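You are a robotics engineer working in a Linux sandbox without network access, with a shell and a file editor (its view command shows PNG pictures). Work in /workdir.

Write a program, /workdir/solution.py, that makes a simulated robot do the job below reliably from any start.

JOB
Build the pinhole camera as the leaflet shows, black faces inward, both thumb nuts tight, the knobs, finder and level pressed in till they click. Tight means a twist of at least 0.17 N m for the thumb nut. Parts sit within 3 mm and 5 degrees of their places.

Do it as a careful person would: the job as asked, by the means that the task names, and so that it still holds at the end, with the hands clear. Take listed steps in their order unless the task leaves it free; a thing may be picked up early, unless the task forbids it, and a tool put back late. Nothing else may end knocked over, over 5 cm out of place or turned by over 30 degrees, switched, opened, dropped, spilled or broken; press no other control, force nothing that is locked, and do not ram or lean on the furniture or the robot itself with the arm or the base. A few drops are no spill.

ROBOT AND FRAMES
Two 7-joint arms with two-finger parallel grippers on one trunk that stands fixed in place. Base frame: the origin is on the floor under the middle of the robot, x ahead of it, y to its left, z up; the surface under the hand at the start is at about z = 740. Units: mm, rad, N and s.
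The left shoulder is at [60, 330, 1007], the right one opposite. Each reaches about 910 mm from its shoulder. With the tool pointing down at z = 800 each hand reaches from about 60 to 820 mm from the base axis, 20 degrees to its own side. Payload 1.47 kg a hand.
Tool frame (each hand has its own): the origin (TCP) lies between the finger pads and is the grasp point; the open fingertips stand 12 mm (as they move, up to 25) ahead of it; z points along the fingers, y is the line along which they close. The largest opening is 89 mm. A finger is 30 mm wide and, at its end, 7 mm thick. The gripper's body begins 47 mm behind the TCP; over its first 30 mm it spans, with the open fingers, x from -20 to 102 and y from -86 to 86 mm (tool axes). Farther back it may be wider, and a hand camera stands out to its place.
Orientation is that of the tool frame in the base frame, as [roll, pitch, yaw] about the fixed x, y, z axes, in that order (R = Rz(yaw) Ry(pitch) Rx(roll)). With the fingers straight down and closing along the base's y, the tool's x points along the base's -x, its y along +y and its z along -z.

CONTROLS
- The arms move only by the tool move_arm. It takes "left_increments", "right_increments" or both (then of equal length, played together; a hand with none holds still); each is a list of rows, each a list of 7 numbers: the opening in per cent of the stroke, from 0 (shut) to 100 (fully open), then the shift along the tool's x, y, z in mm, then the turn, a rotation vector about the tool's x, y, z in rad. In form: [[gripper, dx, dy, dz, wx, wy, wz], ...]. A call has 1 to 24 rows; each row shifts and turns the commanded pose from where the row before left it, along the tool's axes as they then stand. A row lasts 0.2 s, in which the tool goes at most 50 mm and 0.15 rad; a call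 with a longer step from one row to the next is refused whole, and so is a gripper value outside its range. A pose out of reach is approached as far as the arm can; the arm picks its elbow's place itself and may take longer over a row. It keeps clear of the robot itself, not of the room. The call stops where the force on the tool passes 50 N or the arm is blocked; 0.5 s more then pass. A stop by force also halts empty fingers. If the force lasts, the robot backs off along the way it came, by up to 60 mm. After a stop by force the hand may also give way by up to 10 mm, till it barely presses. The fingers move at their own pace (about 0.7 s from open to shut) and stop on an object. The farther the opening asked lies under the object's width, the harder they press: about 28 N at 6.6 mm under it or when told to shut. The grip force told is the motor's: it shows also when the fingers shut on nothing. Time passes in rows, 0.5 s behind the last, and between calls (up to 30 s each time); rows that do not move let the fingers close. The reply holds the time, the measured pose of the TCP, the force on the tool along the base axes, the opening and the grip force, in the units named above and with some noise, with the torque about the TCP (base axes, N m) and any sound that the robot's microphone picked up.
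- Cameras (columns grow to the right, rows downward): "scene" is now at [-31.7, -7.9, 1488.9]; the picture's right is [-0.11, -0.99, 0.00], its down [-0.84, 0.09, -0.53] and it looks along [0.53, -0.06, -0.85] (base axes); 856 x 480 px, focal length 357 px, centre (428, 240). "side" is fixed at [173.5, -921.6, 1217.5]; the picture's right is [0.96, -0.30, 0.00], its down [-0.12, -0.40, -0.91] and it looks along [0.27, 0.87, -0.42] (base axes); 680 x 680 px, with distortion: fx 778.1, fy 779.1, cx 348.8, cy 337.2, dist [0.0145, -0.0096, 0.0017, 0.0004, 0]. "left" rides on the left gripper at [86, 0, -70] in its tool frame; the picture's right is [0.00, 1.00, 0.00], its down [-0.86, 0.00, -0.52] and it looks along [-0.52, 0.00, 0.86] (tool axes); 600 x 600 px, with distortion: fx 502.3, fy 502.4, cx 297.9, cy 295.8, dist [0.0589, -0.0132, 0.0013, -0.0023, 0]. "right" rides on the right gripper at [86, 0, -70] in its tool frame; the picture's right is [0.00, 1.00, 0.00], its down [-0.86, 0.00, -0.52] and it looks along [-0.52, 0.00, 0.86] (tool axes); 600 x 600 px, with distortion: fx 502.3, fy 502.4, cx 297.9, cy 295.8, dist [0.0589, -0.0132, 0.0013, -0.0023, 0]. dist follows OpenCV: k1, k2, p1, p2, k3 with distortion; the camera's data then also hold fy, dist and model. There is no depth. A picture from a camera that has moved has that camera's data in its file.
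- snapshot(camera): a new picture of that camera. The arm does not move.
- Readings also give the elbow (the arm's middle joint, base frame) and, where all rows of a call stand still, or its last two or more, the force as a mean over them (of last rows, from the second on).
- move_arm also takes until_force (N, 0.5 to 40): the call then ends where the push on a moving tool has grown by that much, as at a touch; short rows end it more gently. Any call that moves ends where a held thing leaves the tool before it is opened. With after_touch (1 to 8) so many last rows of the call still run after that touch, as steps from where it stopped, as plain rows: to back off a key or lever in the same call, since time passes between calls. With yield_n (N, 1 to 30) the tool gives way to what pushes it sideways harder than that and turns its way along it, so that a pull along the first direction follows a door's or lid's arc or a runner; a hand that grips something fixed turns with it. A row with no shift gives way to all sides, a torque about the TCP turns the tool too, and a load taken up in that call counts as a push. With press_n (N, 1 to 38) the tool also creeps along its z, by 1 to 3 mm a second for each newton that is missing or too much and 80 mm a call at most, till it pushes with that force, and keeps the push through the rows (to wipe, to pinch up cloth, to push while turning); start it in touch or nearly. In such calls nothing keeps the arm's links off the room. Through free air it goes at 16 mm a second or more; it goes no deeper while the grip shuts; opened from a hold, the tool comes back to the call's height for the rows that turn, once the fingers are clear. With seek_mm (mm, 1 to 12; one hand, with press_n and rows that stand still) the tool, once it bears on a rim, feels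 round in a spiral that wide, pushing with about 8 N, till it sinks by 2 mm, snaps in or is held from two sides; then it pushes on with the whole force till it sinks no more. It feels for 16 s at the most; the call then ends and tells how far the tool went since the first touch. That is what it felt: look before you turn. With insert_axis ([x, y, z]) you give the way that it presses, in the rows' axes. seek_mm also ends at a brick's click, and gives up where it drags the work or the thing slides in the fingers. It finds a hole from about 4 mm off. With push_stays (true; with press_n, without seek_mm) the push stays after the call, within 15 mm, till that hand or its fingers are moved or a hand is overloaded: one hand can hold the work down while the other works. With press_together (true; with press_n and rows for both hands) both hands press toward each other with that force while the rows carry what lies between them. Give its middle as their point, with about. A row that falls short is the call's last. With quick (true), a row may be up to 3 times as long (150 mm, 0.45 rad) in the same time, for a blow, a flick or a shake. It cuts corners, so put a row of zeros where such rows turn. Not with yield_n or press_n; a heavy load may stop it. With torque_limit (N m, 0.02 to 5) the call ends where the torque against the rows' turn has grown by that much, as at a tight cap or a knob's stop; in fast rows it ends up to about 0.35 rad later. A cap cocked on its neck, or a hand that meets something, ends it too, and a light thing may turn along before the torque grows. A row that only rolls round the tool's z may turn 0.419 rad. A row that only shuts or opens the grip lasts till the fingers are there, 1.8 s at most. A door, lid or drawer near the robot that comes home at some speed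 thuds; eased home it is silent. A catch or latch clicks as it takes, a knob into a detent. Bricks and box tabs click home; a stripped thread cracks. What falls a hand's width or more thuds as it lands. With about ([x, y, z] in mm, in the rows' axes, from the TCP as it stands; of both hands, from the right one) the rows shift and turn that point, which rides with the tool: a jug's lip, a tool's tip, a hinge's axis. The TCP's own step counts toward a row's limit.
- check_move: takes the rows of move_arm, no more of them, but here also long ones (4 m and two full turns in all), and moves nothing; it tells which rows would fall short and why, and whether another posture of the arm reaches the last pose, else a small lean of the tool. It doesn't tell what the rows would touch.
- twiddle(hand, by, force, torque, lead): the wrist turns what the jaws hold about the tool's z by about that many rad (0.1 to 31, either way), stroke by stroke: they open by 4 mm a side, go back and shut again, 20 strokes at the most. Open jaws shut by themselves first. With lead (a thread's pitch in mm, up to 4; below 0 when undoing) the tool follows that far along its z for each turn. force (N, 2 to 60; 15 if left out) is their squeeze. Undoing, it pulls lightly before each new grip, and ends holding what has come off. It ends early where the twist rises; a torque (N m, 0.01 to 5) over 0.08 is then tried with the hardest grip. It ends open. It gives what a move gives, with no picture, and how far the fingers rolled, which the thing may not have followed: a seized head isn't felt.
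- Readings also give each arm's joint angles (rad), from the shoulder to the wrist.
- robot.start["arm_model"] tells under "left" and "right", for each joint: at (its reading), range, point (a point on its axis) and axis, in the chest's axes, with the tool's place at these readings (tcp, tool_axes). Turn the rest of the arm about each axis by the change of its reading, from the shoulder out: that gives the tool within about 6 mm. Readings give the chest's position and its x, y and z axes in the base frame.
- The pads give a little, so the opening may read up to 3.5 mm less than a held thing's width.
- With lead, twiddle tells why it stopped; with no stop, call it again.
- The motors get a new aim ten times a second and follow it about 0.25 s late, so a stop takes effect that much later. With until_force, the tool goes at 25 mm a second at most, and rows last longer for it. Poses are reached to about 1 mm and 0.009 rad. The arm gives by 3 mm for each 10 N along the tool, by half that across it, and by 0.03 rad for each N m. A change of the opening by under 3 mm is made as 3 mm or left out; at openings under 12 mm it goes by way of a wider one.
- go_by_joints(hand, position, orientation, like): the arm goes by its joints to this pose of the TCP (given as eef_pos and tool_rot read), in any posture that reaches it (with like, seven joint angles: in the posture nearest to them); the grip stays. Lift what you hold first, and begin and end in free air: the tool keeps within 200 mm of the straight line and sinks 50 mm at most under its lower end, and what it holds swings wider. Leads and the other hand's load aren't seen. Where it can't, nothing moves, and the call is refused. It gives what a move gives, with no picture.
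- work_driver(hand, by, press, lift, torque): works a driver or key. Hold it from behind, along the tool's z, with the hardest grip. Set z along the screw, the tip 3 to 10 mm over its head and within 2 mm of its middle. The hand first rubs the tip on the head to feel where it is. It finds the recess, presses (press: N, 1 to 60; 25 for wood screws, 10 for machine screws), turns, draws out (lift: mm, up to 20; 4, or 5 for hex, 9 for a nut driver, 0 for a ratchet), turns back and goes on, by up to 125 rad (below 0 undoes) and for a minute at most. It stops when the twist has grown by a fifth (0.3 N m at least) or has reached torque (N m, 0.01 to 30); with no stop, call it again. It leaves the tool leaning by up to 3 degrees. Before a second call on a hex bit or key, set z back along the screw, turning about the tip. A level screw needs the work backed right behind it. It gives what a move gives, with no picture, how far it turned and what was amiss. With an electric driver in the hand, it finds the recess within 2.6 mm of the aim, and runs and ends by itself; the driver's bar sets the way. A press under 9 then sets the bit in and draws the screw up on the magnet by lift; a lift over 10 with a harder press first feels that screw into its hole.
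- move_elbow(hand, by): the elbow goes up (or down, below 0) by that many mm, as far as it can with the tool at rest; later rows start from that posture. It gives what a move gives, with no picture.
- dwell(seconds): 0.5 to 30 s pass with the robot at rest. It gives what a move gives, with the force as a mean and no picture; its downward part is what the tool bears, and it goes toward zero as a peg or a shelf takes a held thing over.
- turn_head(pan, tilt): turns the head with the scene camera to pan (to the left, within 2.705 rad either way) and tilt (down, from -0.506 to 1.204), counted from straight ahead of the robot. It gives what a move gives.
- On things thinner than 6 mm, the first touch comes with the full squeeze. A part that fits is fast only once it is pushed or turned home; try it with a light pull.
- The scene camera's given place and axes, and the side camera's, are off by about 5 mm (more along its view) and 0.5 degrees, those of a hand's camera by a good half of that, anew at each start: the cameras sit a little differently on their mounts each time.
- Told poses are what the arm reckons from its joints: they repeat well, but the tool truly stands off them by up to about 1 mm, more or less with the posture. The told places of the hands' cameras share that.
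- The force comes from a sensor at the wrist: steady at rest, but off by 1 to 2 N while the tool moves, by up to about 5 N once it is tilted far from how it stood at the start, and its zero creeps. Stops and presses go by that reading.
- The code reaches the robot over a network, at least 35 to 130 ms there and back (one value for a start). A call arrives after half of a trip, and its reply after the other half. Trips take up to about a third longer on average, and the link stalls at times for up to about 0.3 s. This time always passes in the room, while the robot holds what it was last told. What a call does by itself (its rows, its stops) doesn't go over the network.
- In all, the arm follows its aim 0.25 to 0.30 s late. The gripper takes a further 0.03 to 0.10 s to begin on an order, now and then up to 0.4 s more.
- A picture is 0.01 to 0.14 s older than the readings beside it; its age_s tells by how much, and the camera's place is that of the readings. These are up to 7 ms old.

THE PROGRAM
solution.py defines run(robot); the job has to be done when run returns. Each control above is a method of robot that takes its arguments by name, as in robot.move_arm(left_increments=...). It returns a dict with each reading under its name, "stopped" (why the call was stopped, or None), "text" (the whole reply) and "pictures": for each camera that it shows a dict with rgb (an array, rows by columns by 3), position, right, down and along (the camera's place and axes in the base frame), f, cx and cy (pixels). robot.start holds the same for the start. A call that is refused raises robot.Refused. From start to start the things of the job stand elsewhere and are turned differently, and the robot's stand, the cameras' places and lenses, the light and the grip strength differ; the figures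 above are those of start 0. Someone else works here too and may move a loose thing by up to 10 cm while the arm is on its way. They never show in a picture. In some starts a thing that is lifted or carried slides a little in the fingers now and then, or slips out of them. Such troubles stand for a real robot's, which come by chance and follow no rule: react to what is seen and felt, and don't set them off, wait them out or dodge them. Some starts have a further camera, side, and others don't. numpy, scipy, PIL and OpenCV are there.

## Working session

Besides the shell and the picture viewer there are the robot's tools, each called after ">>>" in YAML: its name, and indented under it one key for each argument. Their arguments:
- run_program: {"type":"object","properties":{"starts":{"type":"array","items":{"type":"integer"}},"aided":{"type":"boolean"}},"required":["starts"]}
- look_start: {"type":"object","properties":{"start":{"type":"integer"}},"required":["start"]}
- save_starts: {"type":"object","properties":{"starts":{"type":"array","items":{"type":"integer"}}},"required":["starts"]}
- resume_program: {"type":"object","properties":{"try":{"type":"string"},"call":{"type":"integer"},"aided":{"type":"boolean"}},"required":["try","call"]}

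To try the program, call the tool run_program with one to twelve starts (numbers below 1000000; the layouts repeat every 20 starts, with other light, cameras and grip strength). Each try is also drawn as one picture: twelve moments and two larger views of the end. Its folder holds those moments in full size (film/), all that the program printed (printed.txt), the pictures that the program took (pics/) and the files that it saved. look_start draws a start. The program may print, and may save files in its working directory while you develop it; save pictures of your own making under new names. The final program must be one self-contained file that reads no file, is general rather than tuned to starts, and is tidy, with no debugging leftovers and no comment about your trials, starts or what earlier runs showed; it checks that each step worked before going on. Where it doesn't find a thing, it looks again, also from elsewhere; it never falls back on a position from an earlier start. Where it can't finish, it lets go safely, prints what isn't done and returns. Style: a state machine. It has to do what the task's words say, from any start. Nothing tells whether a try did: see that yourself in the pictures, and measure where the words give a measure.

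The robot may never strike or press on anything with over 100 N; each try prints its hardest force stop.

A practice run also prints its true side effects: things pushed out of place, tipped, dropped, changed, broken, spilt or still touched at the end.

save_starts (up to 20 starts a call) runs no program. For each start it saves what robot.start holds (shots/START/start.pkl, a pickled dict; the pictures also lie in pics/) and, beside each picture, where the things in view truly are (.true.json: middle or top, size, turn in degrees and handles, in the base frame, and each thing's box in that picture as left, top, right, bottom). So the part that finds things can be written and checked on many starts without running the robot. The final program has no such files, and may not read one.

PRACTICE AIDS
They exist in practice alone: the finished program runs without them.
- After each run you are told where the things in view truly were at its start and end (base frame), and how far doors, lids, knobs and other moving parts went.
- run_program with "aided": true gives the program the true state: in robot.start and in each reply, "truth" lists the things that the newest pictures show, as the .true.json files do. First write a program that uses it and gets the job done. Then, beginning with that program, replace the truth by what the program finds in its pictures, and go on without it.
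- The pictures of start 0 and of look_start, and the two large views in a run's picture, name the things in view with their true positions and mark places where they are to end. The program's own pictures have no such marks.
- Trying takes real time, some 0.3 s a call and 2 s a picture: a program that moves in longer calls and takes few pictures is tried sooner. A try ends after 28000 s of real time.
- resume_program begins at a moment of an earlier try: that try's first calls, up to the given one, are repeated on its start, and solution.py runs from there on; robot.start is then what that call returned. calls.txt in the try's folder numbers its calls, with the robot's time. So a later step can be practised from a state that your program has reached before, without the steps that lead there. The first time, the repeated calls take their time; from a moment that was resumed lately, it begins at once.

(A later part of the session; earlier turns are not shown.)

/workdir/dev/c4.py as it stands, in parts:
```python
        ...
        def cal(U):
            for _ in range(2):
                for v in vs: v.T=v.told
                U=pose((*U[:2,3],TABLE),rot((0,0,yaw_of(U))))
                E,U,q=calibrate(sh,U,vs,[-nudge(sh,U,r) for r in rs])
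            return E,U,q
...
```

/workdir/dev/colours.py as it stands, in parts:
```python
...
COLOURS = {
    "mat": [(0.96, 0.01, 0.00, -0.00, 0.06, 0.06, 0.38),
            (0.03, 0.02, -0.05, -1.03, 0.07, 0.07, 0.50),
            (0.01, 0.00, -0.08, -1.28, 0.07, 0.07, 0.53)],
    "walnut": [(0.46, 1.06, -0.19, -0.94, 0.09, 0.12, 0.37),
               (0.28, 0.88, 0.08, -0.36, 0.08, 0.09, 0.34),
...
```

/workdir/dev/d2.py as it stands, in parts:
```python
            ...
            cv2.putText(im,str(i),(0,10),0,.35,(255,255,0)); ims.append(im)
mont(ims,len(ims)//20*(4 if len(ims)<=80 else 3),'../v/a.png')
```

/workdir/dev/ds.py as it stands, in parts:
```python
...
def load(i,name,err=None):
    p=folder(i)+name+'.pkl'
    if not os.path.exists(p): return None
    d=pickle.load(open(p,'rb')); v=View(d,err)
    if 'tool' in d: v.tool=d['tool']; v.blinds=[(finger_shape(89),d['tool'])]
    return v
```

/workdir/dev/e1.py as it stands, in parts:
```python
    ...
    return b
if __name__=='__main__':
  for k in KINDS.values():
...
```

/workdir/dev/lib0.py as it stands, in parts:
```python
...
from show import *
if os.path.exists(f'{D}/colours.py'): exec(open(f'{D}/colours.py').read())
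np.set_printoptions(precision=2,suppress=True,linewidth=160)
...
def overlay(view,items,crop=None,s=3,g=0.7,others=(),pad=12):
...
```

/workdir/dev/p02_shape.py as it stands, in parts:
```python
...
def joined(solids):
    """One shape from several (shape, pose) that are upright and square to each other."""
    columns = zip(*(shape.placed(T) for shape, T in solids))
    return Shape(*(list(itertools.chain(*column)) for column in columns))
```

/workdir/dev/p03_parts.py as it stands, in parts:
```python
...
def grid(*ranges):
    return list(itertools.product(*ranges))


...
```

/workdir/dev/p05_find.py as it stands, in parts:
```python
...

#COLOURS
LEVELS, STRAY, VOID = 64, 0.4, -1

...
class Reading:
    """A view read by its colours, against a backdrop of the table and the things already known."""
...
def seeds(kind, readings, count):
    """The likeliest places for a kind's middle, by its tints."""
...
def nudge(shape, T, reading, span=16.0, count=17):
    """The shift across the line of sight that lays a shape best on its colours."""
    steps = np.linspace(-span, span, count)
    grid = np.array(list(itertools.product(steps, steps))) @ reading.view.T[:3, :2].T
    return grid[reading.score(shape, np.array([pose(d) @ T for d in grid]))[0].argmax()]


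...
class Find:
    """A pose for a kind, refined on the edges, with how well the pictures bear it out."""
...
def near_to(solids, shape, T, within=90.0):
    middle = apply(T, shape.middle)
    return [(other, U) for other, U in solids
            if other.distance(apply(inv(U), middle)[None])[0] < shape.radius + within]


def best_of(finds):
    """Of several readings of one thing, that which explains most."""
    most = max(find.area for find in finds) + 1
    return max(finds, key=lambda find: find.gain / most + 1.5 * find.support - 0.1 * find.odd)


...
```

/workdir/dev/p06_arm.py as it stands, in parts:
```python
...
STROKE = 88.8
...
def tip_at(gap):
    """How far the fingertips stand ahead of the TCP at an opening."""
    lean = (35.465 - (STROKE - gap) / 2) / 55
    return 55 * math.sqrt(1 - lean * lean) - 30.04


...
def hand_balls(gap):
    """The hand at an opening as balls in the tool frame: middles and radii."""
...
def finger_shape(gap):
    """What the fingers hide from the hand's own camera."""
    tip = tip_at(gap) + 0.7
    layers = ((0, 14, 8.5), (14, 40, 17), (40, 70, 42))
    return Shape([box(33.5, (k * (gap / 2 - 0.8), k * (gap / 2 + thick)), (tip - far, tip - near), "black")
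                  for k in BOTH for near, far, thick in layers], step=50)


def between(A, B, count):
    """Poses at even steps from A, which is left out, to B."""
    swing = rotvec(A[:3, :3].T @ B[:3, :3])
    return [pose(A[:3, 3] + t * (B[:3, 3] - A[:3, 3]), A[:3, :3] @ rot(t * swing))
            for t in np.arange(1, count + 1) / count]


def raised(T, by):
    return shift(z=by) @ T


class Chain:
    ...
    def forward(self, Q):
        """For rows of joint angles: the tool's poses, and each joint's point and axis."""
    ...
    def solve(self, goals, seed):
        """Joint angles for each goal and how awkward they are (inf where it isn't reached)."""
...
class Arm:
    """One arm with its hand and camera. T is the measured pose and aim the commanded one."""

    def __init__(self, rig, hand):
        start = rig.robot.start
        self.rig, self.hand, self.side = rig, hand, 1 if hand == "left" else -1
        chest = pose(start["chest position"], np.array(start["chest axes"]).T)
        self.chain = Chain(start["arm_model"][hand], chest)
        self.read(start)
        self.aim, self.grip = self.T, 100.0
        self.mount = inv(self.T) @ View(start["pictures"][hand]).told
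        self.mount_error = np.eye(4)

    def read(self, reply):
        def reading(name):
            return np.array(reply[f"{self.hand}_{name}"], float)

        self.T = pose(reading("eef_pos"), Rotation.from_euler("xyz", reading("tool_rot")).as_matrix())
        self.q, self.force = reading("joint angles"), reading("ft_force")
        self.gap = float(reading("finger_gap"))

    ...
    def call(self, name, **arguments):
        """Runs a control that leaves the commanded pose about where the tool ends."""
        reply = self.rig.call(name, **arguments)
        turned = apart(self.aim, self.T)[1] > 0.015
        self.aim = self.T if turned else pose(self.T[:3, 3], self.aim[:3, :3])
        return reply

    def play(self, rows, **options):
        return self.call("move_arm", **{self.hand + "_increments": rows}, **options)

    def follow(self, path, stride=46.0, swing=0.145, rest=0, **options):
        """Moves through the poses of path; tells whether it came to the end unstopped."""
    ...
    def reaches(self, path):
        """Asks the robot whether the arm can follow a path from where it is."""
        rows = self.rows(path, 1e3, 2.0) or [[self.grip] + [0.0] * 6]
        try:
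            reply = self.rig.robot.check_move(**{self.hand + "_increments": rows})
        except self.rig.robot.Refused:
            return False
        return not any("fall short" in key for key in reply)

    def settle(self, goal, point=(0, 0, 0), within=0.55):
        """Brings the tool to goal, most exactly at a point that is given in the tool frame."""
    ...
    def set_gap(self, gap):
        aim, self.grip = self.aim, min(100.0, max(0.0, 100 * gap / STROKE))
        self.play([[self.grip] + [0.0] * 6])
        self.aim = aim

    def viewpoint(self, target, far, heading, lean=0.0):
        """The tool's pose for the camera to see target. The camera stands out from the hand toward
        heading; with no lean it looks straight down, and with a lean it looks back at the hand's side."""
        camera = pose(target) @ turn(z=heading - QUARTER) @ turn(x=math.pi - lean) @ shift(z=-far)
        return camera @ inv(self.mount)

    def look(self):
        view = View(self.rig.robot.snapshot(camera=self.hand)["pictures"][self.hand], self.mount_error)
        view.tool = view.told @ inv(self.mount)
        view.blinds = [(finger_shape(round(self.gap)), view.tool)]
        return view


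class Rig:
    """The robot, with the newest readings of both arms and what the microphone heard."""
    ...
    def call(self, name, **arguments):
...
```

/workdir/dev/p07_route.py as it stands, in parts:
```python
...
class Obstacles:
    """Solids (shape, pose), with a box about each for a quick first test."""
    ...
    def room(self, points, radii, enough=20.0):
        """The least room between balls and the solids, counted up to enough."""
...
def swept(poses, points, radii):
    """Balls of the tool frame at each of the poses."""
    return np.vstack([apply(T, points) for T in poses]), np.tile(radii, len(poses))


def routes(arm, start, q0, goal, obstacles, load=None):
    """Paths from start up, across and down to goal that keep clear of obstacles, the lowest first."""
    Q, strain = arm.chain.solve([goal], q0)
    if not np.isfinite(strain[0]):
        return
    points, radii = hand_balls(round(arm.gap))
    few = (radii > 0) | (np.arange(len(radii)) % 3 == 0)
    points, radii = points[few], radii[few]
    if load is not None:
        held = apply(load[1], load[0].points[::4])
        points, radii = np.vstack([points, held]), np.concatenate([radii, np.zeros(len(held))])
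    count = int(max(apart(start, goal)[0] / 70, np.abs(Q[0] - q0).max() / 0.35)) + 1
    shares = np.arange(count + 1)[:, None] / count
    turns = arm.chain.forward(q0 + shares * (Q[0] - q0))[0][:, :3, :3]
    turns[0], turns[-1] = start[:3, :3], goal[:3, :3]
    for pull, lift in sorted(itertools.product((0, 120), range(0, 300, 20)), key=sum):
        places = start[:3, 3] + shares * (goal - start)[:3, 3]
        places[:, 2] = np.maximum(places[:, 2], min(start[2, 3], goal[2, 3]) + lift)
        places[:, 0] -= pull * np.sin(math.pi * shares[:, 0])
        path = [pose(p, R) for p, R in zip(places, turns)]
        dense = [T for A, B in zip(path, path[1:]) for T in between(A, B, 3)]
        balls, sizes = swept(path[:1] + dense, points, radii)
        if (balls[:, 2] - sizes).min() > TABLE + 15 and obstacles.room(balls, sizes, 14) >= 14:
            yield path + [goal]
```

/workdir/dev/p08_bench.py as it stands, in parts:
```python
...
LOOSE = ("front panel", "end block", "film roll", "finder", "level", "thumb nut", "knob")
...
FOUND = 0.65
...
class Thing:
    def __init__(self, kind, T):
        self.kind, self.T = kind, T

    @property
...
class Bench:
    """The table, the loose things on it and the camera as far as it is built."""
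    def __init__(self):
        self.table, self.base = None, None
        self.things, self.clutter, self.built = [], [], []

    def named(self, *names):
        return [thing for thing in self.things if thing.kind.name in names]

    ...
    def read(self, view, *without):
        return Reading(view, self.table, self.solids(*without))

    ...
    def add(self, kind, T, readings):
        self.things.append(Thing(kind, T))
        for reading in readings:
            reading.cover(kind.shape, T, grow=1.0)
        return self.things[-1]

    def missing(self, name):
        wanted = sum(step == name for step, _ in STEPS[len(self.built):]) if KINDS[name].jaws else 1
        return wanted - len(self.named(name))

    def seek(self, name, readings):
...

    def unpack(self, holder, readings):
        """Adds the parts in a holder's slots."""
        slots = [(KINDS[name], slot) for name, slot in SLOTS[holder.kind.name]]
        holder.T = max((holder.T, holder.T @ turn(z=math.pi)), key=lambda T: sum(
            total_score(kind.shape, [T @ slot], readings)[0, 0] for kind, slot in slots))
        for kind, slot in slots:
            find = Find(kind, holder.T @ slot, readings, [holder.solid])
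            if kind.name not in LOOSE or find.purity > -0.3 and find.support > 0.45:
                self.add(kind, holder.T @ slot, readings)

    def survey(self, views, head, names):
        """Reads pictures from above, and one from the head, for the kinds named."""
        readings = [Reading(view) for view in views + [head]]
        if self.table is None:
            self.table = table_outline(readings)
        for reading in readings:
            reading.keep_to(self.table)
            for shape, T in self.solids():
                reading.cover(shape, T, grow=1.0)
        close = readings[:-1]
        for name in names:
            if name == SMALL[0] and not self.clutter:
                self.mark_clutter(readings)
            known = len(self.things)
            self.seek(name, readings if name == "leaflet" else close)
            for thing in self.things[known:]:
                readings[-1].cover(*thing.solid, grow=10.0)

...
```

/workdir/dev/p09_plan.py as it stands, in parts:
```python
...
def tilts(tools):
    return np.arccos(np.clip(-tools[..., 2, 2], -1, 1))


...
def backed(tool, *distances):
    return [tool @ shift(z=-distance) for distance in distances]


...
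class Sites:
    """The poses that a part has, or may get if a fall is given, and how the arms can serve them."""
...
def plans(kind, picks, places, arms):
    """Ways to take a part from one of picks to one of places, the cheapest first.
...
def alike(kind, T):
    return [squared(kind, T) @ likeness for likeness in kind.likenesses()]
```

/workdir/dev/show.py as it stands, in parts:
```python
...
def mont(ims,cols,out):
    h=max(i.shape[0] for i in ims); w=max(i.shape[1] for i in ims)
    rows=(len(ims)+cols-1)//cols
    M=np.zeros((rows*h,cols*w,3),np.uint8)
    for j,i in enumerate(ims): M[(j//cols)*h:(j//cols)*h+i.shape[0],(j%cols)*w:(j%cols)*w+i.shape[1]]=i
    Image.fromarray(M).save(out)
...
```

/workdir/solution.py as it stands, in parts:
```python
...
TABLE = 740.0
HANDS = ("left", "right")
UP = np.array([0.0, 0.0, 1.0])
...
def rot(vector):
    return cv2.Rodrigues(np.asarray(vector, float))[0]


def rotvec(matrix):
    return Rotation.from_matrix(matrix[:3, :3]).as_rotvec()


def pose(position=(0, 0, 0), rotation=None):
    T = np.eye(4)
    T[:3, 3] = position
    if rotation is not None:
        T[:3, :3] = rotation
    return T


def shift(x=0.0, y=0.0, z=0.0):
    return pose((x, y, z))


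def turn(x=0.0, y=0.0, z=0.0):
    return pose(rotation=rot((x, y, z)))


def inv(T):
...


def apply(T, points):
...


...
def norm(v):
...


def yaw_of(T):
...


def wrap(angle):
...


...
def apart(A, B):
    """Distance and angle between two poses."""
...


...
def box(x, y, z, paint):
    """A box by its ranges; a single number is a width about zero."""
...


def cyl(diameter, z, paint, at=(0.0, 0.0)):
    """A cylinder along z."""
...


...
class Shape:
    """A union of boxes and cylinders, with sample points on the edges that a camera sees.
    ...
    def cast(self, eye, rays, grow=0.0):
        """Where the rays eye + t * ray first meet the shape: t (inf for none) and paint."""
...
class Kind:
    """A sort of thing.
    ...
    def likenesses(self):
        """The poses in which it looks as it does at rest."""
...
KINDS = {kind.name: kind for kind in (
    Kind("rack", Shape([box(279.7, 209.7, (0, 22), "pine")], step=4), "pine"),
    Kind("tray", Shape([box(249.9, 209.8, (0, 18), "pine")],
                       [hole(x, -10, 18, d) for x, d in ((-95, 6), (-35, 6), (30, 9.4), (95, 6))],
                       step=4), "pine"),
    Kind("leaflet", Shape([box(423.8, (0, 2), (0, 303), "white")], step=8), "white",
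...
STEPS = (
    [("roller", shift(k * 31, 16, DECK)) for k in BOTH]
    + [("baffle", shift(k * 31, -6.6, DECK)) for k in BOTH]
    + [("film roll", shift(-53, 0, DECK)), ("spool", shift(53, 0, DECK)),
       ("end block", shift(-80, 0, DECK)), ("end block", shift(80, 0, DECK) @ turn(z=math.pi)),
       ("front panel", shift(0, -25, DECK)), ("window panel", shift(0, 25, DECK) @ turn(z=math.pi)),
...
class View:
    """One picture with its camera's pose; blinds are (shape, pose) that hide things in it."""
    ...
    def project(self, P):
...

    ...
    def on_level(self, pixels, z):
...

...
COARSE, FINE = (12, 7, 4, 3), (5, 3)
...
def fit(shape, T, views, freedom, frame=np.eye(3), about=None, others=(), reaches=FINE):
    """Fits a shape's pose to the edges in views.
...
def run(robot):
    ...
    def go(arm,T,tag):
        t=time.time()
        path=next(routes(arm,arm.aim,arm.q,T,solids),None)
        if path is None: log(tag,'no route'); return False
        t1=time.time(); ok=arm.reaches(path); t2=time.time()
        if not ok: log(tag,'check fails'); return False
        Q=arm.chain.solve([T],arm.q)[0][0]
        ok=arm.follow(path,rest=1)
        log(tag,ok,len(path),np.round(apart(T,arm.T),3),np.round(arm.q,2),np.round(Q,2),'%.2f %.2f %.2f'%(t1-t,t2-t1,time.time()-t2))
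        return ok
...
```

```bash
cd /workdir/dev; python - <<'E'
s=open('p06_arm.py').read()
s=s.replace('''        self.read(start)
        self.aim, self.grip = self.T, 100.0
        self.mount = inv(self.T) @ View(start["pictures"][hand]).told
        self.mount_error = np.eye(4)
''','''        self.bias, self.mount_error = np.eye(4), np.eye(4)
        self.read(start)
        self.aim, self.grip, self.load, self.parked = self.T, 100.0, None, False
        self.mount = inv(self.T) @ View(start["pictures"][hand]).told
''')
s=s.replace('''        self.T = pose(reading("eef_pos"), Rotation.from_euler("xyz", reading("tool_rot")).as_matrix())
''','''        self.T = self.bias @ pose(reading("eef_pos"), Rotation.from_euler("xyz", reading("tool_rot")).as_matrix())
''')
s=s.replace('''    """One arm with its hand and camera. T is the measured pose and aim the commanded one."""''','''    """One arm with its hand and camera.

    T is the measured pose, corrected by bias, and aim the commanded one. load is the shape in the
    fingers with its pose in the tool frame.
    """''')
s=s.replace('''        view = View(self.rig.robot.snapshot(camera=self.hand)["pictures"][self.hand], self.mount_error)
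        view.tool = view.told @ inv(self.mount)
        view.blinds = [(finger_shape(round(self.gap)), view.tool)]
        return view
''','''        view = View(self.rig.robot.snapshot(camera=self.hand)["pictures"][self.hand])
        view.told = self.bias @ view.told
        view.T, view.tool = view.told @ self.mount_error, view.told @ inv(self.mount)
        view.blinds = [(finger_shape(round(self.gap)), view.tool)]
        return view

    def balls(self):
        """The hand, as it is about to be opened, and its load as balls in the tool frame."""
        points, radii = hand_balls(round(max(self.gap, self.grip * STROKE / 100)))
        few = (radii > 0) | (np.arange(len(radii)) % 3 == 0)
        held = apply(self.load[1], self.load[0].points[::4]) if self.load else np.zeros((0, 3))
        return np.vstack([points[few], held]), np.concatenate([radii[few], np.zeros(len(held))])
''')
s=s.replace('''        reply = self.rig.call(name, **arguments)
        turned''','''        reply, self.parked = self.rig.call(name, **arguments), False
        turned''')
open('p06_arm.py','w').write(s)
s=open('p07_route.py').read()
a=s.index('def routes(')
s=s[:a]+'''def is_free(poses, balls, obstacles, margin=14.0):
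    points, radii = swept(poses, *balls)
    return (points[:, 2] - radii).min() >= TABLE + margin and obstacles.room(points, radii, margin) >= margin


def cleared(T, balls, obstacles):
    """A pose raised till the hand is well clear of everything."""
    for lift in range(0, 250, 10):
        if is_free([raised(T, lift)], balls, obstacles, 15.0):
            return raised(T, lift)
    return raised(T, 150)


def swing(chain, start, q0, goal):
    """Poses from start to goal that turn the tool as the joints can, and the joints' last angles."""
    Q, strain = chain.solve([goal], q0)
    if not np.isfinite(strain[0]):
        return [], q0
    count = int(max(apart(start, goal)[0] / 70, np.abs(Q[0] - q0).max() / 0.35)) + 1
    shares = np.arange(1, count)[:, None] / count
    turns = chain.forward(q0 + shares * (Q[0] - q0))[0][:, :3, :3]
    places = start[:3, 3] + shares * (goal - start)[:3, 3]
    return [start] + [pose(p, R) for p, R in zip(places, turns)] + [goal], Q[0]


def routes(arm, goal, obstacles):
    """Paths up, across and down to goal that keep clear of obstacles, the lowest first."""
    balls = arm.balls()
    start, end = (cleared(T, balls, obstacles) for T in (arm.aim, goal))
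    straight = swing(arm.chain, start, arm.q, end)[0]
    arch = np.sin(np.linspace(0, math.pi, len(straight)))
    for pull, lift in sorted(itertools.product((0, 120), range(0, 300, 20)), key=sum) if straight else ():
        level = min(start[2, 3], end[2, 3]) + lift
        path = [shift(-pull * share, 0, max(level - T[2, 3], 0)) @ T for share, T in zip(arch, straight)]
        if is_free(path[:1] + [T for A, B in zip(path, path[1:]) for T in between(A, B, 3)], balls, obstacles):
            yield path + [goal]


'''
open('p07_route.py','w').write(s)

s=open('p08_bench.py').read()
s=s.replace('''        self.table, self.base = None, None
        self.things, self.clutter, self.built = [], [], []
''','''        self.table, self.things, self.clutter, self.built = None, [], [], []

    @property
    def base(self):
        return self.named("base")[0]

    def build(self, step):
        """Notes that a step is done: from now on its part belongs to the base."""
        self.built.append(step)
        self.rebuild()

    def rebuild(self):
        parts = [(KINDS[STEPS[step][0]].shape, STEPS[step][1]) for step in self.built]
        self.base.kind = Kind("base", joined([(KINDS["base"].shape, np.eye(4))] + parts), "walnut black pine")
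''')
s=s.replace('''        wanted = sum(step == name for step, _ in STEPS[len(self.built):]) if KINDS[name].jaws else 1
        return wanted - len(self.named(name))
''','''        wanted = sum(part == name for step, (part, _) in enumerate(STEPS) if step not in self.built)
        return (wanted if KINDS[name].jaws else 1) - len(self.named(name))
''')
s=s.replace('''    def unpack(self''','''    def refind(self, thing, views, thorough):
        """Finds a known thing again in close views: as it was, turned about, or somewhere else."""
        kind, others = thing.kind, self.solids(thing)
        readings = [self.read(view, thing) for view in views]
        nudged = pose(nudge(kind.shape, thing.T, readings[-1], 8, 9)) @ thing.T
        nudged = pose(thing.middle - views[-1].eye) @ nudged if False else nudged
        nudged = pose(views[-1].on_level(views[-1].project(apply(nudged, kind.shape.middle)), thing.middle[2])
                      - thing.middle) @ thing.T
        starts = [thing.T, nudged]
        if thorough and kind.spin == 1:
            starts.append(pose(thing.middle) @ turn(z=math.pi) @ pose(-thing.middle) @ nudged)
        finds = [Find(kind, T, readings, others) for T in starts]
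        if thorough and not thing.slotted:
            finds += self.finds(kind, readings, [apply(nudged, kind.shape.middle)], 8, (thing,))
        best = best_of(finds)
        if best.merit < FOUND:
            places = [place for place in seeds(kind, readings, 4) if norm(place - thing.middle) < 140]
            best = next(iter(self.finds(kind, readings, places, 6, (thing,))), None)
        return best

    def unpack(self''').replace("        nudged = pose(thing.middle - views[-1].eye) @ nudged if False else nudged\n","")
s=s.replace("self.add(kind, holder.T @ slot, readings)","self.add(kind, holder.T @ slot, readings).slotted = True")
s=s.replace("self.kind, self.T = kind, T\n","self.kind, self.T, self.slotted = kind, T, False\n")
open('p08_bench.py','w').write(s)
E
cat > p10_cell.py <<'E'
# ---------------------------------------------------------------- moving and looking

class Trouble(Exception):
    """Something did not go as it should."""


def level(T):
    """A pose set flat on the table."""
    return pose((T[0, 3], T[1, 3], TABLE), rot((0, 0, yaw_of(T))))


BLANKET = (Shape([box(1000, 1600, (0, 105), "print")], step=500), shift(500, 0, TABLE))


class Cell:
    """The robot at its bench."""

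    def __init__(self, robot):
        self.robot, self.rig, self.bench = robot, Rig(robot), Bench()
        self.arms, self.unknown = self.rig.arms, [BLANKET]

    def obstacles(self):
        return Obstacles(self.bench.solids() + self.unknown)

    def travel(self, arm, goal):
        """Moves an arm to goal, over whatever is in the way, with the other arm parked."""
        for other in self.arms:
            if other is not arm and not other.parked and self.bench.things:
                self.park(other)
        for path in itertools.islice(routes(arm, goal, self.obstacles()), 0, 9, 2):
            if len(path) < 24 and arm.reaches(path):
                if not arm.follow(path, rest=1):
                    raise Trouble(f"the {arm.hand} arm was stopped on its way")
                return True
        note("no route", arm.hand, goal[:3, 3])  #D
        return False

    def park(self, arm):
        """Takes an arm up and aside, where its camera sees its half of the table."""
        goal = arm.viewpoint((480, arm.side * 390, TABLE), 540, 0)
        for path in itertools.islice(routes(arm, goal, self.obstacles()), 0, 9, 2):
            if arm.reaches(path[:24]) and arm.follow(path):
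                break
        arm.parked = True

    def head_view(self):
        return View(self.robot.snapshot(camera="scene")["pictures"]["scene"])

    def view_of(self, arm, target, far, leans=(0.3, 0.54, 0.1), heading=None, without=()):
        """A picture of a point from a pose that the arm gets to easily, or None."""
        outward = math.atan2(target[1] - arm.side * 330, target[0] - 60)
        choices = grid((far, far + 60, far + 140), np.arange(-5, 7) * math.pi / 6, leans)
        tools = np.array([arm.viewpoint(target, *choice) for choice in choices])
        Q, costs = arm.chain.solve(tools, arm.q)
        for k, (distance, bearing, lean) in enumerate(choices):
            costs[k] += (distance - far) / 30 + 0.4 * leans.index(lean) + (
                0.3 * abs(Q[k, 6] - arm.q[6]) if heading is None else 2 * abs(wrap(bearing - outward - heading)))
        obstacles, balls, tries = self.obstacles(), arm.balls(), 0
        for k in np.argsort(costs)[:np.isfinite(costs).sum()]:
            eye = (tools[k] @ arm.mount)[:3, 3]
            hidden = any(shape.cast(apply(inv(T), eye), (target - eye)[None] @ T[:3, :3], 4.0)[0][0] < 0.9
                         for shape, T in self.bench.solids(*without))
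            if not hidden and is_free([tools[k]], balls, obstacles):
                if self.travel(arm, tools[k]):
                    return arm.look()
                tries += 1
                if tries == 4:
                    break
        return None

    def calibrate(self, arm):
        """Measures how an arm's camera sits, from views of the base. Returns the base as it sees it."""
        base = self.bench.base
        target = base.T[:3, 3] + 35 * UP
        views = [self.view_of(arm, target, far, (lean,), heading, (base,)) for heading, lean, far in
                 ((0, 0.1, 260), (1.9, 0.54, 240), (0, 0.7, 240), (-1.9, 0.54, 240))]
        views = [view for view in views if view]
        readings, results = [Reading(view) for view in views], []
        for T in (base.T, base.T @ turn(z=math.pi)) if len(views) > 1 else ():
            for _ in range(2):
                for view in views:
                    view.T = view.told
                offsets = [-nudge(base.kind.shape, level(T), reading) for reading in readings]
                error, T, share = calibrate(base.kind.shape, level(T), views, offsets)
            results.append((share, error, T))
        share, error, T = max(results, key=lambda result: result[0], default=(0, None, None))
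        note("calibrate", arm.hand, len(views), [r[0] for r in results])  #D
        if share < 0.62:
            raise Trouble("the base can't be made out")
        arm.mount_error = error
        return T

    def locate_base(self, view, others=()):
        """Fits the camera, as far as it is built, to a view; tells whether it was seen."""
        base = self.bench.base
        shape, others = base.kind.shape, list(others) + self.bench.solids(base)
        freedom = (3, 3, 0.25, 0.001, 0.001, 0.03)
        T, share, _ = fit(shape, base.T, [view], freedom, others=near_to(others, shape, base.T), reaches=COARSE[1:])
        note("base", (T - base.T)[:3, 3], wrap(yaw_of(T) - yaw_of(base.T)) * 57.3, share)  #D
        if share < 0.5:
            reading = Reading(view, self.bench.table, others)
            finds = self.bench.finds(base.kind, [reading], seeds(base.kind, [reading], 3) + [base.middle], 3, (base,))
            if not finds or finds[0].support < max(share, 0.5):
                return False
            T = min((finds[0].T, finds[0].T @ turn(z=math.pi)), key=lambda T: apart(T, base.T)[1])
            T = fit(shape, level(T), [view], freedom, others=others)[0]
            note("base moved", (T - base.T)[:3, 3], finds[0].support)  #D
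        base.T = level(T)
        return True

    def measure_load(self, arm, view):
        """Fits the part in the fingers to a view; tells whether it is there."""
        shape, H = arm.load
        R, about = view.tool[:3, :3], apply(view.tool, (0, 0, 12))
        T, share, count = fit(shape, view.tool @ H, [view], (1.2, 0.4, 0.6, 0.008, 0.02, 0.008), R, about,
                              reaches=COARSE[1:])
        D = inv(view.tool) @ T @ inv(H)  #D
        note("load", D[:3, 3], rotvec(D) * 57.3, share, count)  #D
        arm.load = shape, inv(view.tool) @ T
        return share > 0.3


E
cat > p11_job.py <<'E'
# ---------------------------------------------------------------- the job as a state machine

CLICKS = ("knob", "level", "finder")


class Job(Cell):
    """Each state is a method that does its work and returns the next state."""

    def __init__(self, robot):
        super().__init__(robot)
        self.overview, self.views = [], []
        self.step = self.thing = self.plan = self.seat = None
        self.troubles = 0

    @property
    def arm(self):
        return self.plan.arm

    @property
    def kind(self):
        return KINDS[STEPS[self.step][0]]

    def run(self, state):
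        while state:
            note("==", state.__name__)  #D
            try:
                state = state()
            except Trouble as trouble:
                print("Trouble:", trouble)
                note("TROUBLE", trouble)  #D
                state = None

    def survey(self):
        """Pictures of the whole table, and a first look for the base."""
        order = sorted(self.arms, key=lambda arm: -arm.side * arm.T[1, 3])
        self.overview = []
        for arm in order:
            self.park(arm)
            self.overview.append((arm, arm.look()))
        for arm in order:
            if self.travel(arm, arm.viewpoint((490, arm.side * 120, TABLE), 540, -arm.side * 0.2)):
                self.overview.append((arm, arm.look()))
            self.park(arm)
        self.head = self.head_view()
        self.bench.survey([view for _, view in self.overview], self.head, ("leaflet", "base"))
        if self.bench.missing("base"):
            raise Trouble("the base isn't found")
        return self.set_up

    def set_up(self):
        """Calibrates both hands on the base and reads the table with them."""
        seen = [self.calibrate(arm) for arm in self.arms]
        middle = (seen[0][:3, 3] + seen[1][:3, 3]) / 2
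        for arm, T in zip(self.arms, seen):
            arm.bias = pose(np.append(middle[:2], TABLE) - T[:3, 3])
            arm.T, arm.aim = arm.bias @ arm.T, arm.bias @ arm.aim
        for arm, view in self.overview:
            view.T = arm.bias @ view.told @ arm.mount_error
        self.bench = Bench()
        self.bench.things.append(Thing(KINDS["base"], level(self.arms[0].bias @ seen[0])))
        self.bench.survey([view for _, view in self.overview], self.head, ("leaflet", "tray", "rack") + LOOSE)
        self.unknown = []
        note([(t.kind.name, t.middle) for t in self.bench.things if not t.slotted])  #D
        return self.choose

    def choose(self):
        """Takes up the leaflet's next step, with the nearest part for it."""
        todo = [step for step in range(len(STEPS)) if step not in self.bench.built]
        if not todo:
            return self.finish
        self.step = todo[0]
        checkpoint(self)  #D
        seat = (self.bench.base.T @ STEPS[self.step][1])[:3, 3]
        things = self.bench.named(self.kind.name)
        if not things:
            raise Trouble(f"no {self.kind.name} is found")
        self.thing, self.views = min(things, key=lambda thing: norm(thing.middle - seat)), []
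        return self.make_plan if self.thing.slotted and self.kind.spin != 1 else self.inspect

    def inspect(self):
        """A close look at the part, to tell how it lies."""
        thing = self.thing
        for arm in sorted(self.arms, key=lambda arm: 150 * arm.parked - arm.side * thing.middle[1]):
            view = self.view_of(arm, thing.middle, 190 + thing.kind.shape.radius, without=(thing,))
            if view:
                self.views = [view]
                find = self.bench.refind(thing, self.views, True)
                show("inspect", view, find, thing)  #D
                if find:
                    thing.T = find.T
                    return self.make_plan
        self.bench.things.remove(thing)
        return self.choose

    def make_plan(self):
        kind, bench = self.kind, self.bench
        solids, seat = bench.solids(self.thing), bench.base.T @ STEPS[self.step][1]
        picks = Sites(alike(kind, self.thing.T), solids)
        places = Sites([seat @ likeness for likeness in kind.likenesses()[:24]], solids, kind.fall)
        costs = {arm: 0.4 * arm.parked for arm in self.arms}
        for plan in itertools.islice(plans(kind, picks, places, costs), 12):
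            if self.within_reach(plan):
                self.plan, self.seat = plan, inv(bench.base.T) @ plan.place.part
                note("plan", kind.name, plan.arm.hand, plan.cost, "tip", apply(plan.grasp.G, (0, 0, tip_at(plan.grasp.width))), "tilts", tilts(plan.pick.tool) * 57.3, tilts(plan.place.tool) * 57.3, "gap", plan.pick.gap, "early", plan.place.early)  #D
                return self.approach
        raise Trouble(f"no way to take the {kind.name}")

    def within_reach(self, plan):
        """Asks the robot whether the arm can go through a plan."""
        arm, path = plan.arm, []
        here, q = arm.aim, arm.q
        for site in (plan.pick, plan.place):
            above = raised(site.tool, 90)
            leg, q = swing(arm.chain, here, q, above)
            if not leg:
                return False
            path, here = path + leg[2:-1:2] + [above, site.tool, above], above
        return len(path) < 24 and arm.reaches(path[:-1])

    def approach(self):
        """Goes to the part with the fingers just wide enough, and looks at it once more."""
        arm, pick, thing = self.arm, self.plan.pick, self.thing
        arm.grip = 100 * pick.gap / STROKE
        if not self.travel(arm, pick.tool @ shift(z=-BACK_OFF)):
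            raise Trouble("no way to the part")
        view = arm.look()
        find = self.bench.refind(thing, [view], False)
        show("approach", view, find, thing)  #D
        if not find:
            raise Trouble("the part is gone")
        change, thing.T = find.T @ inv(thing.T), find.T
        far, angle = apart(change @ pick.part, pick.part)
        if far > 6 or angle > 0.15:
            return self.make_plan
        pick.part, pick.tool = change @ pick.part, change @ pick.tool
        return self.grip

    def grip(self):
        arm, pick, grasp = self.arm, self.plan.pick, self.plan.grasp
        arm.follow(backed(pick.tool, BACK_OFF - 5))
        if not arm.follow([pick.tool], until_force=8):
            raise Trouble("the fingers met something")
        arm.settle(pick.tool, (0, 0, 15))
        arm.set_gap(0)
        note("gap", arm.gap, grasp.width, arm.force)  #D
        if not -4.5 < arm.gap - grasp.width < 1.5:
            raise Trouble("the grip missed")
        miss = inv(arm.T) @ pick.tool
        arm.load = self.kind.shape, pose(miss[:3, 3] * (1, 0, 1), rot(rotvec(miss) * (0, 1, 0))) @ inv(grasp.G)
        self.bench.things.remove(self.thing)
        arm.follow([cleared(arm.aim, arm.balls(), self.obstacles())], stride=16)
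        return self.carry

    def over_seat(self, height):
        """The tool's pose that holds the part so high over its seat."""
        return raised(self.bench.base.T @ self.seat @ inv(self.arm.load[1]), height)

    def height(self):
        return self.arm.T[2, 3] - self.over_seat(0)[2, 3]

    def sight(self):
        """Measures the part in the fingers and the camera under it in one picture."""
        arm = self.arm
        view = arm.look()
        held = self.measure_load(arm, view)
        seen = self.locate_base(view, [(arm.load[0], view.tool @ arm.load[1])])
        show("sight", view, [(arm.load[0], view.tool @ arm.load[1]), self.bench.base.solid])  #D
        if not held:
            raise Trouble("the part isn't in the fingers")
        return seen

    def carry(self):
        top = self.bench.base.kind.shape.hi[2] - self.seat[2, 3] - self.kind.shape.lo[2]
        if not self.travel(self.arm, cleared(self.over_seat(top + 15), self.arm.balls(), self.obstacles())):
            raise Trouble("no way to the camera")
        self.sight()
        return self.align

    def align(self):
        arm, hover = self.arm, self.kind.entry[0] + 4
        arm.follow([self.over_seat(self.height()), self.over_seat(hover)], stride=20, rest=1)
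        for _ in range(3):
            self.sight()
            goal = self.over_seat(hover)
            far = apart(goal, arm.T)[0]
            arm.settle(goal, apply(arm.load[1], (0, 0, self.kind.shape.lo[2])))
            if far < 2.5:
                break
        note("aligned", (inv(self.bench.base.T) @ arm.T @ arm.load[1] - self.seat)[:3, 3], rotvec(inv(self.bench.base.T @ self.seat) @ arm.T @ arm.load[1]) * 57.3)  #D
        return self.insert

    def lower(self, end):
        """Lowers the part to a height over its seat, slowly where it meets something."""
        arm, path = self.arm, []
        start = height = self.height()
        while height > end:
            slow = any(-2 < height - mark < 5 for mark in (*self.kind.entry, 0))
            height = max(height - (1.4 if slow else 4), end)
            path.append(raised(arm.aim, height - start))
        if path:
            arm.follow(path, until_force=6)
        note("lowered", self.height(), arm.force)  #D
        return self.height()

    def insert(self):
        early = self.plan.place.early
        height = self.lower(early or -2)
        if self.kind.name == "thumb nut":
            return self.tighten
        if height > max(early + 1.5, self.kind.entry[0] - 2 if self.kind.name in CLICKS else 0):
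            raise Trouble(f"the {self.kind.name} sticks {height:.1f} mm over its seat")
        return self.release

    def tighten(self):
        return None

    def release(self):
        arm = self.arm
        arm.load = None
        arm.set_gap(self.plan.place.gap)
        arm.follow(backed(arm.aim, 30), stride=10)
        arm.grip = 60
        arm.follow([raised(arm.aim, 25)], rest=1)
        return self.verify

    def verify(self):
        view, shape = self.arm.look(), self.kind.shape
        self.locate_base(view, [(shape, self.bench.base.T @ self.seat)])
        seat = self.bench.base.T @ self.seat
        T, share, count = fit(shape, seat, [view], (0.7, 0.7, 3, 0.02, 0.02, 0.02), about=seat[:3, 3],
                              others=[self.bench.base.solid], reaches=COARSE[1:])
        note("verify", (inv(seat) @ T)[:3, 3], rotvec(inv(seat) @ T) * 57.3, share, count)  #D
        show("verify", view, [(shape, T), self.bench.base.solid])  #D
        self.bench.build(self.step)
        return self.choose

    def finish(self):
        for arm in self.arms:
            self.park(arm)


def run(robot):
    job = Job(robot)
    job.run(job.survey)
E
cat > dbg.py <<'E'


# ---- development only
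import pickle, time, os, traceback
_LOG=open('log.txt','a'); _N=[0,0,0.0]; _T0=time.time()
def _f(a):
    if isinstance(a,(float,np.floating)): return f'{a:.2f}'
    if isinstance(a,np.ndarray): return '['+' '.join(f'{x:.1f}' for x in a.ravel())+']'
    if isinstance(a,(list,tuple)): return '('+' '.join(map(_f,a))+')'
    return str(a)
def note(*a):
    if a[0]=='==': a=a+(f'call {_N[0]} t {_N[2]:.0f} real {time.time()-_T0:.0f}',)
    print(*map(_f,a),file=_LOG,flush=True)
def show(tag,view,items,thing=None):
    if thing is not None:
        f=items; items=[(f.kind.shape,f.T)] if f else [thing.solid]
        note(tag,thing.kind.name,*(('moved',f.middle-thing.middle,apart(f.T,thing.T)[1]*57.3,'zz',f.T[2,2],'merit',f.merit,f.purity,f.support,f.halo) if f else ('NOT FOUND',)))
    _N[1]+=1
    d=dict(view.__dict__,_tones=None,blinds=[],rgb=cv2.imencode('.webp',view.rgb[...,::-1],[cv2.IMWRITE_WEBP_QUALITY,95])[1])
    d['gap']=view.blinds[0][0].boxes[3,0,1]*2+1.6 if view.blinds else 0
    pickle.dump((d,[((sh.solids,sh.discs,sh.lines,sh.step),T) for sh,T in items]),open(f'v{_N[1]:03d}_{tag}.pkl','wb'))
    note('pic',f'v{_N[1]:03d}_{tag}')
class _Proxy:
    def __init__(self,r): self.r=r; self.start=r.start; self.Refused=r.Refused
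    def __getattr__(self,name):
        f=getattr(self.r,name)
        def g(**k):
            _N[0]+=1
            r=f(**k)
            if 'time' in r: _N[2]=r['time']
            if r.get('stopped'): note('STOPPED',name,r['stopped'])
            for key in r:
                if 'sound' in key or 'hear' in key: note('SOUND',key,r[key])
            if name not in('move_arm','snapshot','check_move') or any(x in k for x in('press_n','torque_limit')): note('TEXT',r['text'][:900].replace('\n',' / ') if VERBOSE else '')
            return r
        return g
VERBOSE=True
def checkpoint(job):
    b=job.bench
    d=dict(things=[(t.kind.name,t.T,t.slotted) for t in b.things],clutter=[(sh.hi[0],T) for sh,T in b.clutter],table=b.table,built=b.built,
        arms=[{k:v for k,v in a.__dict__.items() if k not in('rig','chain','load')} for a in job.arms],start=_START)
    pickle.dump(d,open(f'ck{job.step:02d}.pkl','wb')); note('CHECKPOINT step',job.step,STEPS[job.step][0],'call',_N[0])
def restore(robot,path):
    d=pickle.load(open(path,'rb')); now=robot.start; robot.start=d['start']; job=Job(robot); b=job.bench
    _START.update(d['start'])
    for n,T,s in d['things']: b.things.append(Thing(KINDS[n],T)); b.things[-1].slotted=s
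    b.clutter=[(Shape([cyl(2*r,(0,100),'print')],step=30),T) for r,T in d['clutter']]; b.table=d['table']; b.built=d['built']; b.rebuild(); job.unknown=[]
    for a,x in zip(job.arms,d['arms']): a.__dict__.update(x)
    return job
_START={}
RESUME=None
def run(robot):
    robot=_Proxy(robot)
    try:
        if RESUME:
            job=restore(robot,RESUME); job.run(job.choose)
        else:
            _START.update({k:robot.start[k] for k in robot.start.keys() if k not in('pictures','truth')})
            _START['pictures']={h:{k:(np.zeros((2,2,3),np.uint8) if k=='rgb' else robot.start['pictures'][h][k]) for k in robot.start['pictures'][h].keys()} for h in HANDS}
            job=Job(robot); job.run(job.survey)
    except Exception:
        note('CRASH',traceback.format_exc()); print('CRASH')
E
cat > build.py <<'E'
import sys,glob,re,os
D=os.path.dirname(os.path.abspath(__file__))
s=''
for f in sorted(glob.glob(D+'/p[01][0-9]_*.py')): s=s.rstrip('\n')+('\n\n\n' if s else '')+open(f).read()
s=s.replace('#COLOURS\n',open(D+'/colours.py').read()).rstrip('\n')+'\n'
if 'final' in sys.argv: s=''.join(l for l in s.splitlines(True) if not l.rstrip().endswith('#D'))
else:
    s+=open(D+'/dbg.py').read()
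    for a in sys.argv[1:]: s+='\n'+(open(D+'/'+a).read() if a.endswith('.py') else a)+'\n'
compile(s,'s','exec'); open(D+'/../solution.py','w').write(s); print(len(s.splitlines()),'lines')
E
cat > pv.py <<'E'
# usage: pv.py rundir n1 n2 ... [-s scale] [-raw]: overlay montage of saved views -> ../v/a.png
from lib0 import *
import sys,glob
def getv(run,n):
    p=glob.glob(f'{D}/../runs/{run}/v{int(n):03d}_*.pkl')[0]
    d,items=pickle.load(open(p,'rb')); v=View.__new__(View); v.__dict__.update(d); v.rgb=cv2.imdecode(d['rgb'],1)[...,::-1].copy()
    if d['gap']: v.blinds=[(finger_shape(round(d['gap'])),v.tool)]
    return v,[(Shape(*a),T) for a,T in items],os.path.basename(p)[:-4]
if __name__=='__main__':
    a=sys.argv[1:]; raw='-raw' in a; full='-full' in a; a=[x for x in a if x[0]!='-']; ims=[]; run=None
    for x in a:
        if 'start' in x: run=x; continue
        v,items,name=getv(run,x); sh,T=items[0]; c=apply(T,sh.middle); u=np.clip(v.project(c),60,540); r=int(max(60,min(300,1.35*sh.radius*502/norm(c-v.eye))))
        if full: u=np.array([300,300]); r=300
        x0,y0=[int(np.clip(q-r,0,600-2*r)) for q in u]; S=480 if len(a)<=7 else 360
        im=overlay(v,[] if raw else items,(x0,y0,x0+2*r,y0+2*r),S/(2*r)); cv2.putText(im,run[-7:]+' '+name,(2,12),0,.45,(255,255,0)); ims.append(im)
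    mont(ims,min(len(ims),3 if len(ims)<=6 else 4),'../v/a.png')
E
python build.py
```

```text
2002 lines
```

>>> run_program:
  starts: [0,5,3]

```text
start 0: the program ran to its end; ended at 80 s after 48 calls; force stops 0; side effects: none; picture: runs/013_start0/film.png
truly, at the start (base frame, mm): camera base middle [430.0, -100.0, 790.0], turned -90.0 degrees; end block middle [330.0, -160.0, 775.0], turned 109.0 degrees; light baffle middle [441.0, 315.0, 778.0], turned -13.0 degrees; film roller middle [356.0, -448.0, 790.0], turned -91.0 degrees; end block middle [587.0, -80.0, 775.0], turned 77.0 degrees; light baffle middle [424.0, 237.0, 778.0], turned -13.0 degrees; film roller middle [354.0, -508.0, 790.0], turned -91.0 degrees; film roll middle [256.0, 193.0, 772.0], turned -66.0 degrees; empty spool middle [399.0, 130.0, 794.0], turned -103.0 degrees; front panel middle [509.0, 254.0, 779.0], turned -103.0 degrees; window panel middle [583.0, 237.0, 779.0], turned -103.0 degrees; pinhole plate middle [476.0, 112.0, 778.0], turned -103.0 degrees; sliding shutter middle [549.0, 96.0, 792.0], turned -103.0 degrees; top plate middle [498.0, -416.0, 772.0], turned -91.0 degrees; thumb nut middle [501.0, 12.0, 747.0], turned -26.0 degrees; thumb nut middle [351.0, -80.0, 747.0], turned 151.0 degrees
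truly, at the end (base frame, mm): camera base middle [430.0, -100.0, 790.0], turned -90.0 degrees; end block middle [330.0, -160.0, 775.0], turned 109.0 degrees; light baffle middle [441.0, 315.0, 778.0], turned -13.0 degrees; film roller middle [356.0, -448.0, 790.0], turned -91.0 degrees; end block middle [587.0, -80.0, 775.0], turned 77.0 degrees; light baffle middle [424.0, 237.0, 778.0], turned -13.0 degrees; film roller middle [354.0, -508.0, 790.0], turned -91.0 degrees; film roll middle [256.0, 193.0, 772.0], turned -66.0 degrees; empty spool middle [399.0, 130.0, 794.0], turned -103.0 degrees; front panel middle [509.0, 254.0, 779.0], turned -103.0 degrees; window panel middle [583.0, 237.0, 779.0], turned -103.0 degrees; pinhole plate middle [476.0, 112.0, 778.0], turned -103.0 degrees; sliding shutter middle [549.0, 96.0, 792.0], turned -103.0 degrees; top plate middle [498.0, -416.0, 772.0], turned -91.0 degrees; thumb nut middle [501.0, 12.0, 747.0], turned -26.0 degrees; thumb nut middle [351.0, -80.0, 747.0], turned 151.0 degrees
Trouble: the part is gone

start 5: the program ran to its end; ended at 79 s after 49 calls; force stops 0; side effects: none; picture: runs/013_start5/film.png
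truly, at the start (base frame, mm): camera base middle [426.0, 107.0, 790.0], turned -100.0 degrees; end block middle [597.0, 249.0, 775.0], turned 34.0 degrees; light baffle middle [292.0, 460.0, 778.0], turned 7.0 degrees; film roller middle [455.0, -175.0, 790.0], turned -89.0 degrees; end block middle [534.0, 119.0, 775.0], turned -97.0 degrees; light baffle middle [301.0, 381.0, 778.0], turned 7.0 degrees; film roller middle [457.0, -235.0, 790.0], turned -89.0 degrees; film roll middle [612.0, 73.0, 772.0], turned 7.0 degrees; empty spool middle [314.0, 272.0, 794.0], turned -83.0 degrees; front panel middle [377.0, 425.0, 779.0], turned -83.0 degrees; window panel middle [451.0, 434.0, 779.0], turned -83.0 degrees; pinhole plate middle [393.0, 281.0, 778.0], turned -83.0 degrees; sliding shutter middle [467.0, 290.0, 792.0], turned -83.0 degrees; top plate middle [597.0, -136.0, 772.0], turned -89.0 degrees; thumb nut middle [297.0, -149.0, 747.0], turned -148.0 degrees; thumb nut middle [319.0, -319.0, 747.0], turned 85.0 degrees
truly, at the end (base frame, mm): camera base middle [426.0, 107.0, 790.0], turned -100.0 degrees; end block middle [597.0, 249.0, 775.0], turned 34.0 degrees; light baffle middle [292.0, 460.0, 778.0], turned 7.0 degrees; film roller middle [455.0, -175.0, 790.0], turned -89.0 degrees; end block middle [534.0, 119.0, 775.0], turned -97.0 degrees; light baffle middle [301.0, 381.0, 778.0], turned 7.0 degrees; film roller middle [457.0, -235.0, 790.0], turned -89.0 degrees; film roll middle [612.0, 73.0, 772.0], turned 7.0 degrees; empty spool middle [314.0, 272.0, 794.0], turned -83.0 degrees; front panel middle [377.0, 425.0, 779.0], turned -83.0 degrees; window panel middle [451.0, 434.0, 779.0], turned -83.0 degrees; pinhole plate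 middle [393.0, 281.0, 778.0], turned -83.0 degrees; sliding shutter middle [467.0, 290.0, 792.0], turned -83.0 degrees; top plate middle [597.0, -136.0, 772.0], turned -89.0 degrees; thumb nut middle [297.0, -149.0, 747.0], turned -148.0 degrees; thumb nut middle [319.0, -319.0, 747.0], turned 85.0 degrees
Trouble: the part is gone

start 3: the program ran to its end; ended at 128 s after 99 calls; force stops 0; side effects: none; picture: runs/013_start3/film.png
truly, at the start (base frame, mm): camera base middle [493.0, -31.0, 790.0], turned -133.0 degrees; end block middle [740.0, 126.0, 775.0], turned -1.0 degrees; light baffle middle [480.0, 385.0, 778.0], turned 0.0 degrees; film roller middle [480.0, -310.0, 790.0], turned -90.0 degrees; end block middle [335.0, -179.0, 775.0], turned -2.0 degrees; light baffle middle [480.0, 305.0, 778.0], turned 0.0 degrees; film roller middle [480.0, -370.0, 790.0], turned -90.0 degrees; film roll middle [677.0, 47.0, 772.0], turned 128.0 degrees; empty spool middle [480.0, 195.0, 794.0], turned -90.0 degrees; front panel middle [622.0, 471.0, 775.0], turned 19.0 degrees; window panel middle [635.0, 340.0, 779.0], turned -90.0 degrees; pinhole plate middle [559.0, 195.0, 778.0], turned -90.0 degrees; sliding shutter middle [634.0, 195.0, 792.0], turned -90.0 degrees; top plate middle [622.0, -275.0, 772.0], turned -90.0 degrees; thumb nut middle [597.0, 102.0, 747.0], turned -139.0 degrees; thumb nut middle [404.0, -191.0, 747.0], turned 102.0 degrees
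truly, at the end (base frame, mm): camera base middle [493.0, -30.0, 790.0], turned -133.0 degrees; end block middle [740.0, 126.0, 775.0], turned -1.0 degrees; light baffle middle [480.0, 385.0, 778.0], turned 0.0 degrees; film roller middle [526.0, -18.0, 786.0], turned -63.0 degrees; end block middle [335.0, -179.0, 775.0], turned -2.0 degrees; light baffle middle [480.0, 305.0, 778.0], turned 0.0 degrees; film roller middle [484.0, -64.0, 786.0], turned -60.0 degrees; film roll middle [677.0, 47.0, 772.0], turned 128.0 degrees; empty spool middle [480.0, 195.0, 794.0], turned -90.0 degrees; front panel middle [622.0, 471.0, 775.0], turned 19.0 degrees; window panel middle [635.0, 340.0, 779.0], turned -90.0 degrees; pinhole plate middle [559.0, 195.0, 778.0], turned -90.0 degrees; sliding shutter middle [634.0, 195.0, 792.0], turned -90.0 degrees; top plate middle [622.0, -275.0, 772.0], turned -90.0 degrees; thumb nut middle [597.0, 102.0, 747.0], turned -139.0 degrees; thumb nut middle [404.0, -191.0, 747.0], turned 102.0 degrees
Trouble: no way to take the baffle
```

```bash
cd /workdir/dev; cat ../runs/013_start3/log.txt | grep -v '^pic' | cut -c1-260; tail -8 ../runs/013_start0/log.txt | cut -c1-200; python pv.py 013_start0 1 013_start5 1 013_start3 1 2 3 4
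```

```text
== survey call 0 t 0 real 0
== set_up call 19 t 24 real 34
calibrate left 4 (0.78 0.73)
calibrate right 4 (0.79 0.75)
((base [492.7 -30.3 790.2]) (leaflet [863.5 48.6 869.2]) (tray [555.1 -274.5 748.9]) (rack [555.1 290.1 752.2]) (front panel [623.4 470.7 774.4]) (end block [334.7 -177.9 774.9]) (end block [739.9 125.9 775.5]) (film roll [676.4 46.9 774.2]) (finder [698.3 -24
== choose call 45 t 66 real 105
CHECKPOINT step 0 roller call 45
== make_plan call 45 t 66 real 105
plan roller right 1.55 tip [0.0 0.0 43.0] tilts 0.46 0.00 gap 26 early 0.00
== approach call 46 t 66 real 116
approach roller moved [-0.4 0.7 0.8] 3.76 zz 1.00 merit 0.65 -0.03 0.72 -0.34
== grip call 49 t 79 real 121
gap 10.40 10 [0.1 -0.1 0.0]
== carry call 54 t 85 real 129
load [0.5 0.3 -0.1] [-0.0 0.2 -0.0] 0.71 84
base [0.1 -0.3 0.3] -0.11 0.80
== align call 57 t 88 real 136
load [0.7 0.1 -0.6] [-0.0 -0.3 0.0] 0.79 86
base [-0.5 0.3 0.5] -0.04 0.73
aligned [-0.3 -0.4 34.4] [-0.0 -0.2 0.1]
== insert call 60 t 91 real 142
STOPPED move_arm stopped in row 15 (right hand): the force on the tool changed by as much as was asked; the commanded pose now lies on the row's line, as far along as the tool got
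lowered 1.11 [0.1 -0.1 0.5]
== release call 61 t 95 real 148
== verify call 64 t 98 real 152
base [0.2 0.9 0.4] 0.32 0.77
verify [-0.3 -0.1 2.4] [-0.1 -0.4 0.0] 0.88 143
== choose call 65 t 98 real 153
CHECKPOINT step 1 roller call 65
== make_plan call 65 t 98 real 153
plan roller right 1.53 tip [0.0 0.0 43.0] tilts 0.46 0.00 gap 26 early 0.00
== approach call 66 t 98 real 155
approach roller moved [-0.5 2.5 -0.0] 2.03 zz 1.00 merit 0.77 0.19 0.68 -0.23
== grip call 69 t 103 real 161
gap 10.40 10 [-0.2 0.1 -0.3]
== carry call 73 t 108 real 169
load [0.2 0.3 -0.8] [-0.1 2.1 0.0] 0.62 81
base [0.1 -0.5 0.4] 0.05 0.82
== align call 76 t 112 real 176
load [0.5 0.0 -0.6] [-0.3 -0.2 0.0] 0.67 85
base [-0.2 0.2 0.4] -0.01 0.76
aligned [0.4 0.0 33.5] [-0.1 -0.2 0.1]
== insert call 82 t 118 real 188
lowered 0.25 [-1.9 -0.8 4.2]
== release call 83 t 122 real 194
== verify call 86 t 125 real 200
base [0.1 0.1 0.5] -0.03 0.78
verify [0.1 0.0 1.4] [-0.1 0.3 -0.0] 0.86 143
== choose call 87 t 125 real 202
CHECKPOINT step 2 baffle call 87
== make_plan call 87 t 125 real 202
TROUBLE no way to take the baffle
== choose call 44 t 67 real 110
CHECKPOINT step 0 roller call 44
== make_plan call 44 t 67 real 110
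plan roller right 1.52 tip [0.0 0.0 43.0] tilts 0.24 0.00 gap 26 early 0.00
== approach call 45 t 67 real 119
approach roller NOT FOUND
pic v001_approach
TROUBLE the part is gone
```

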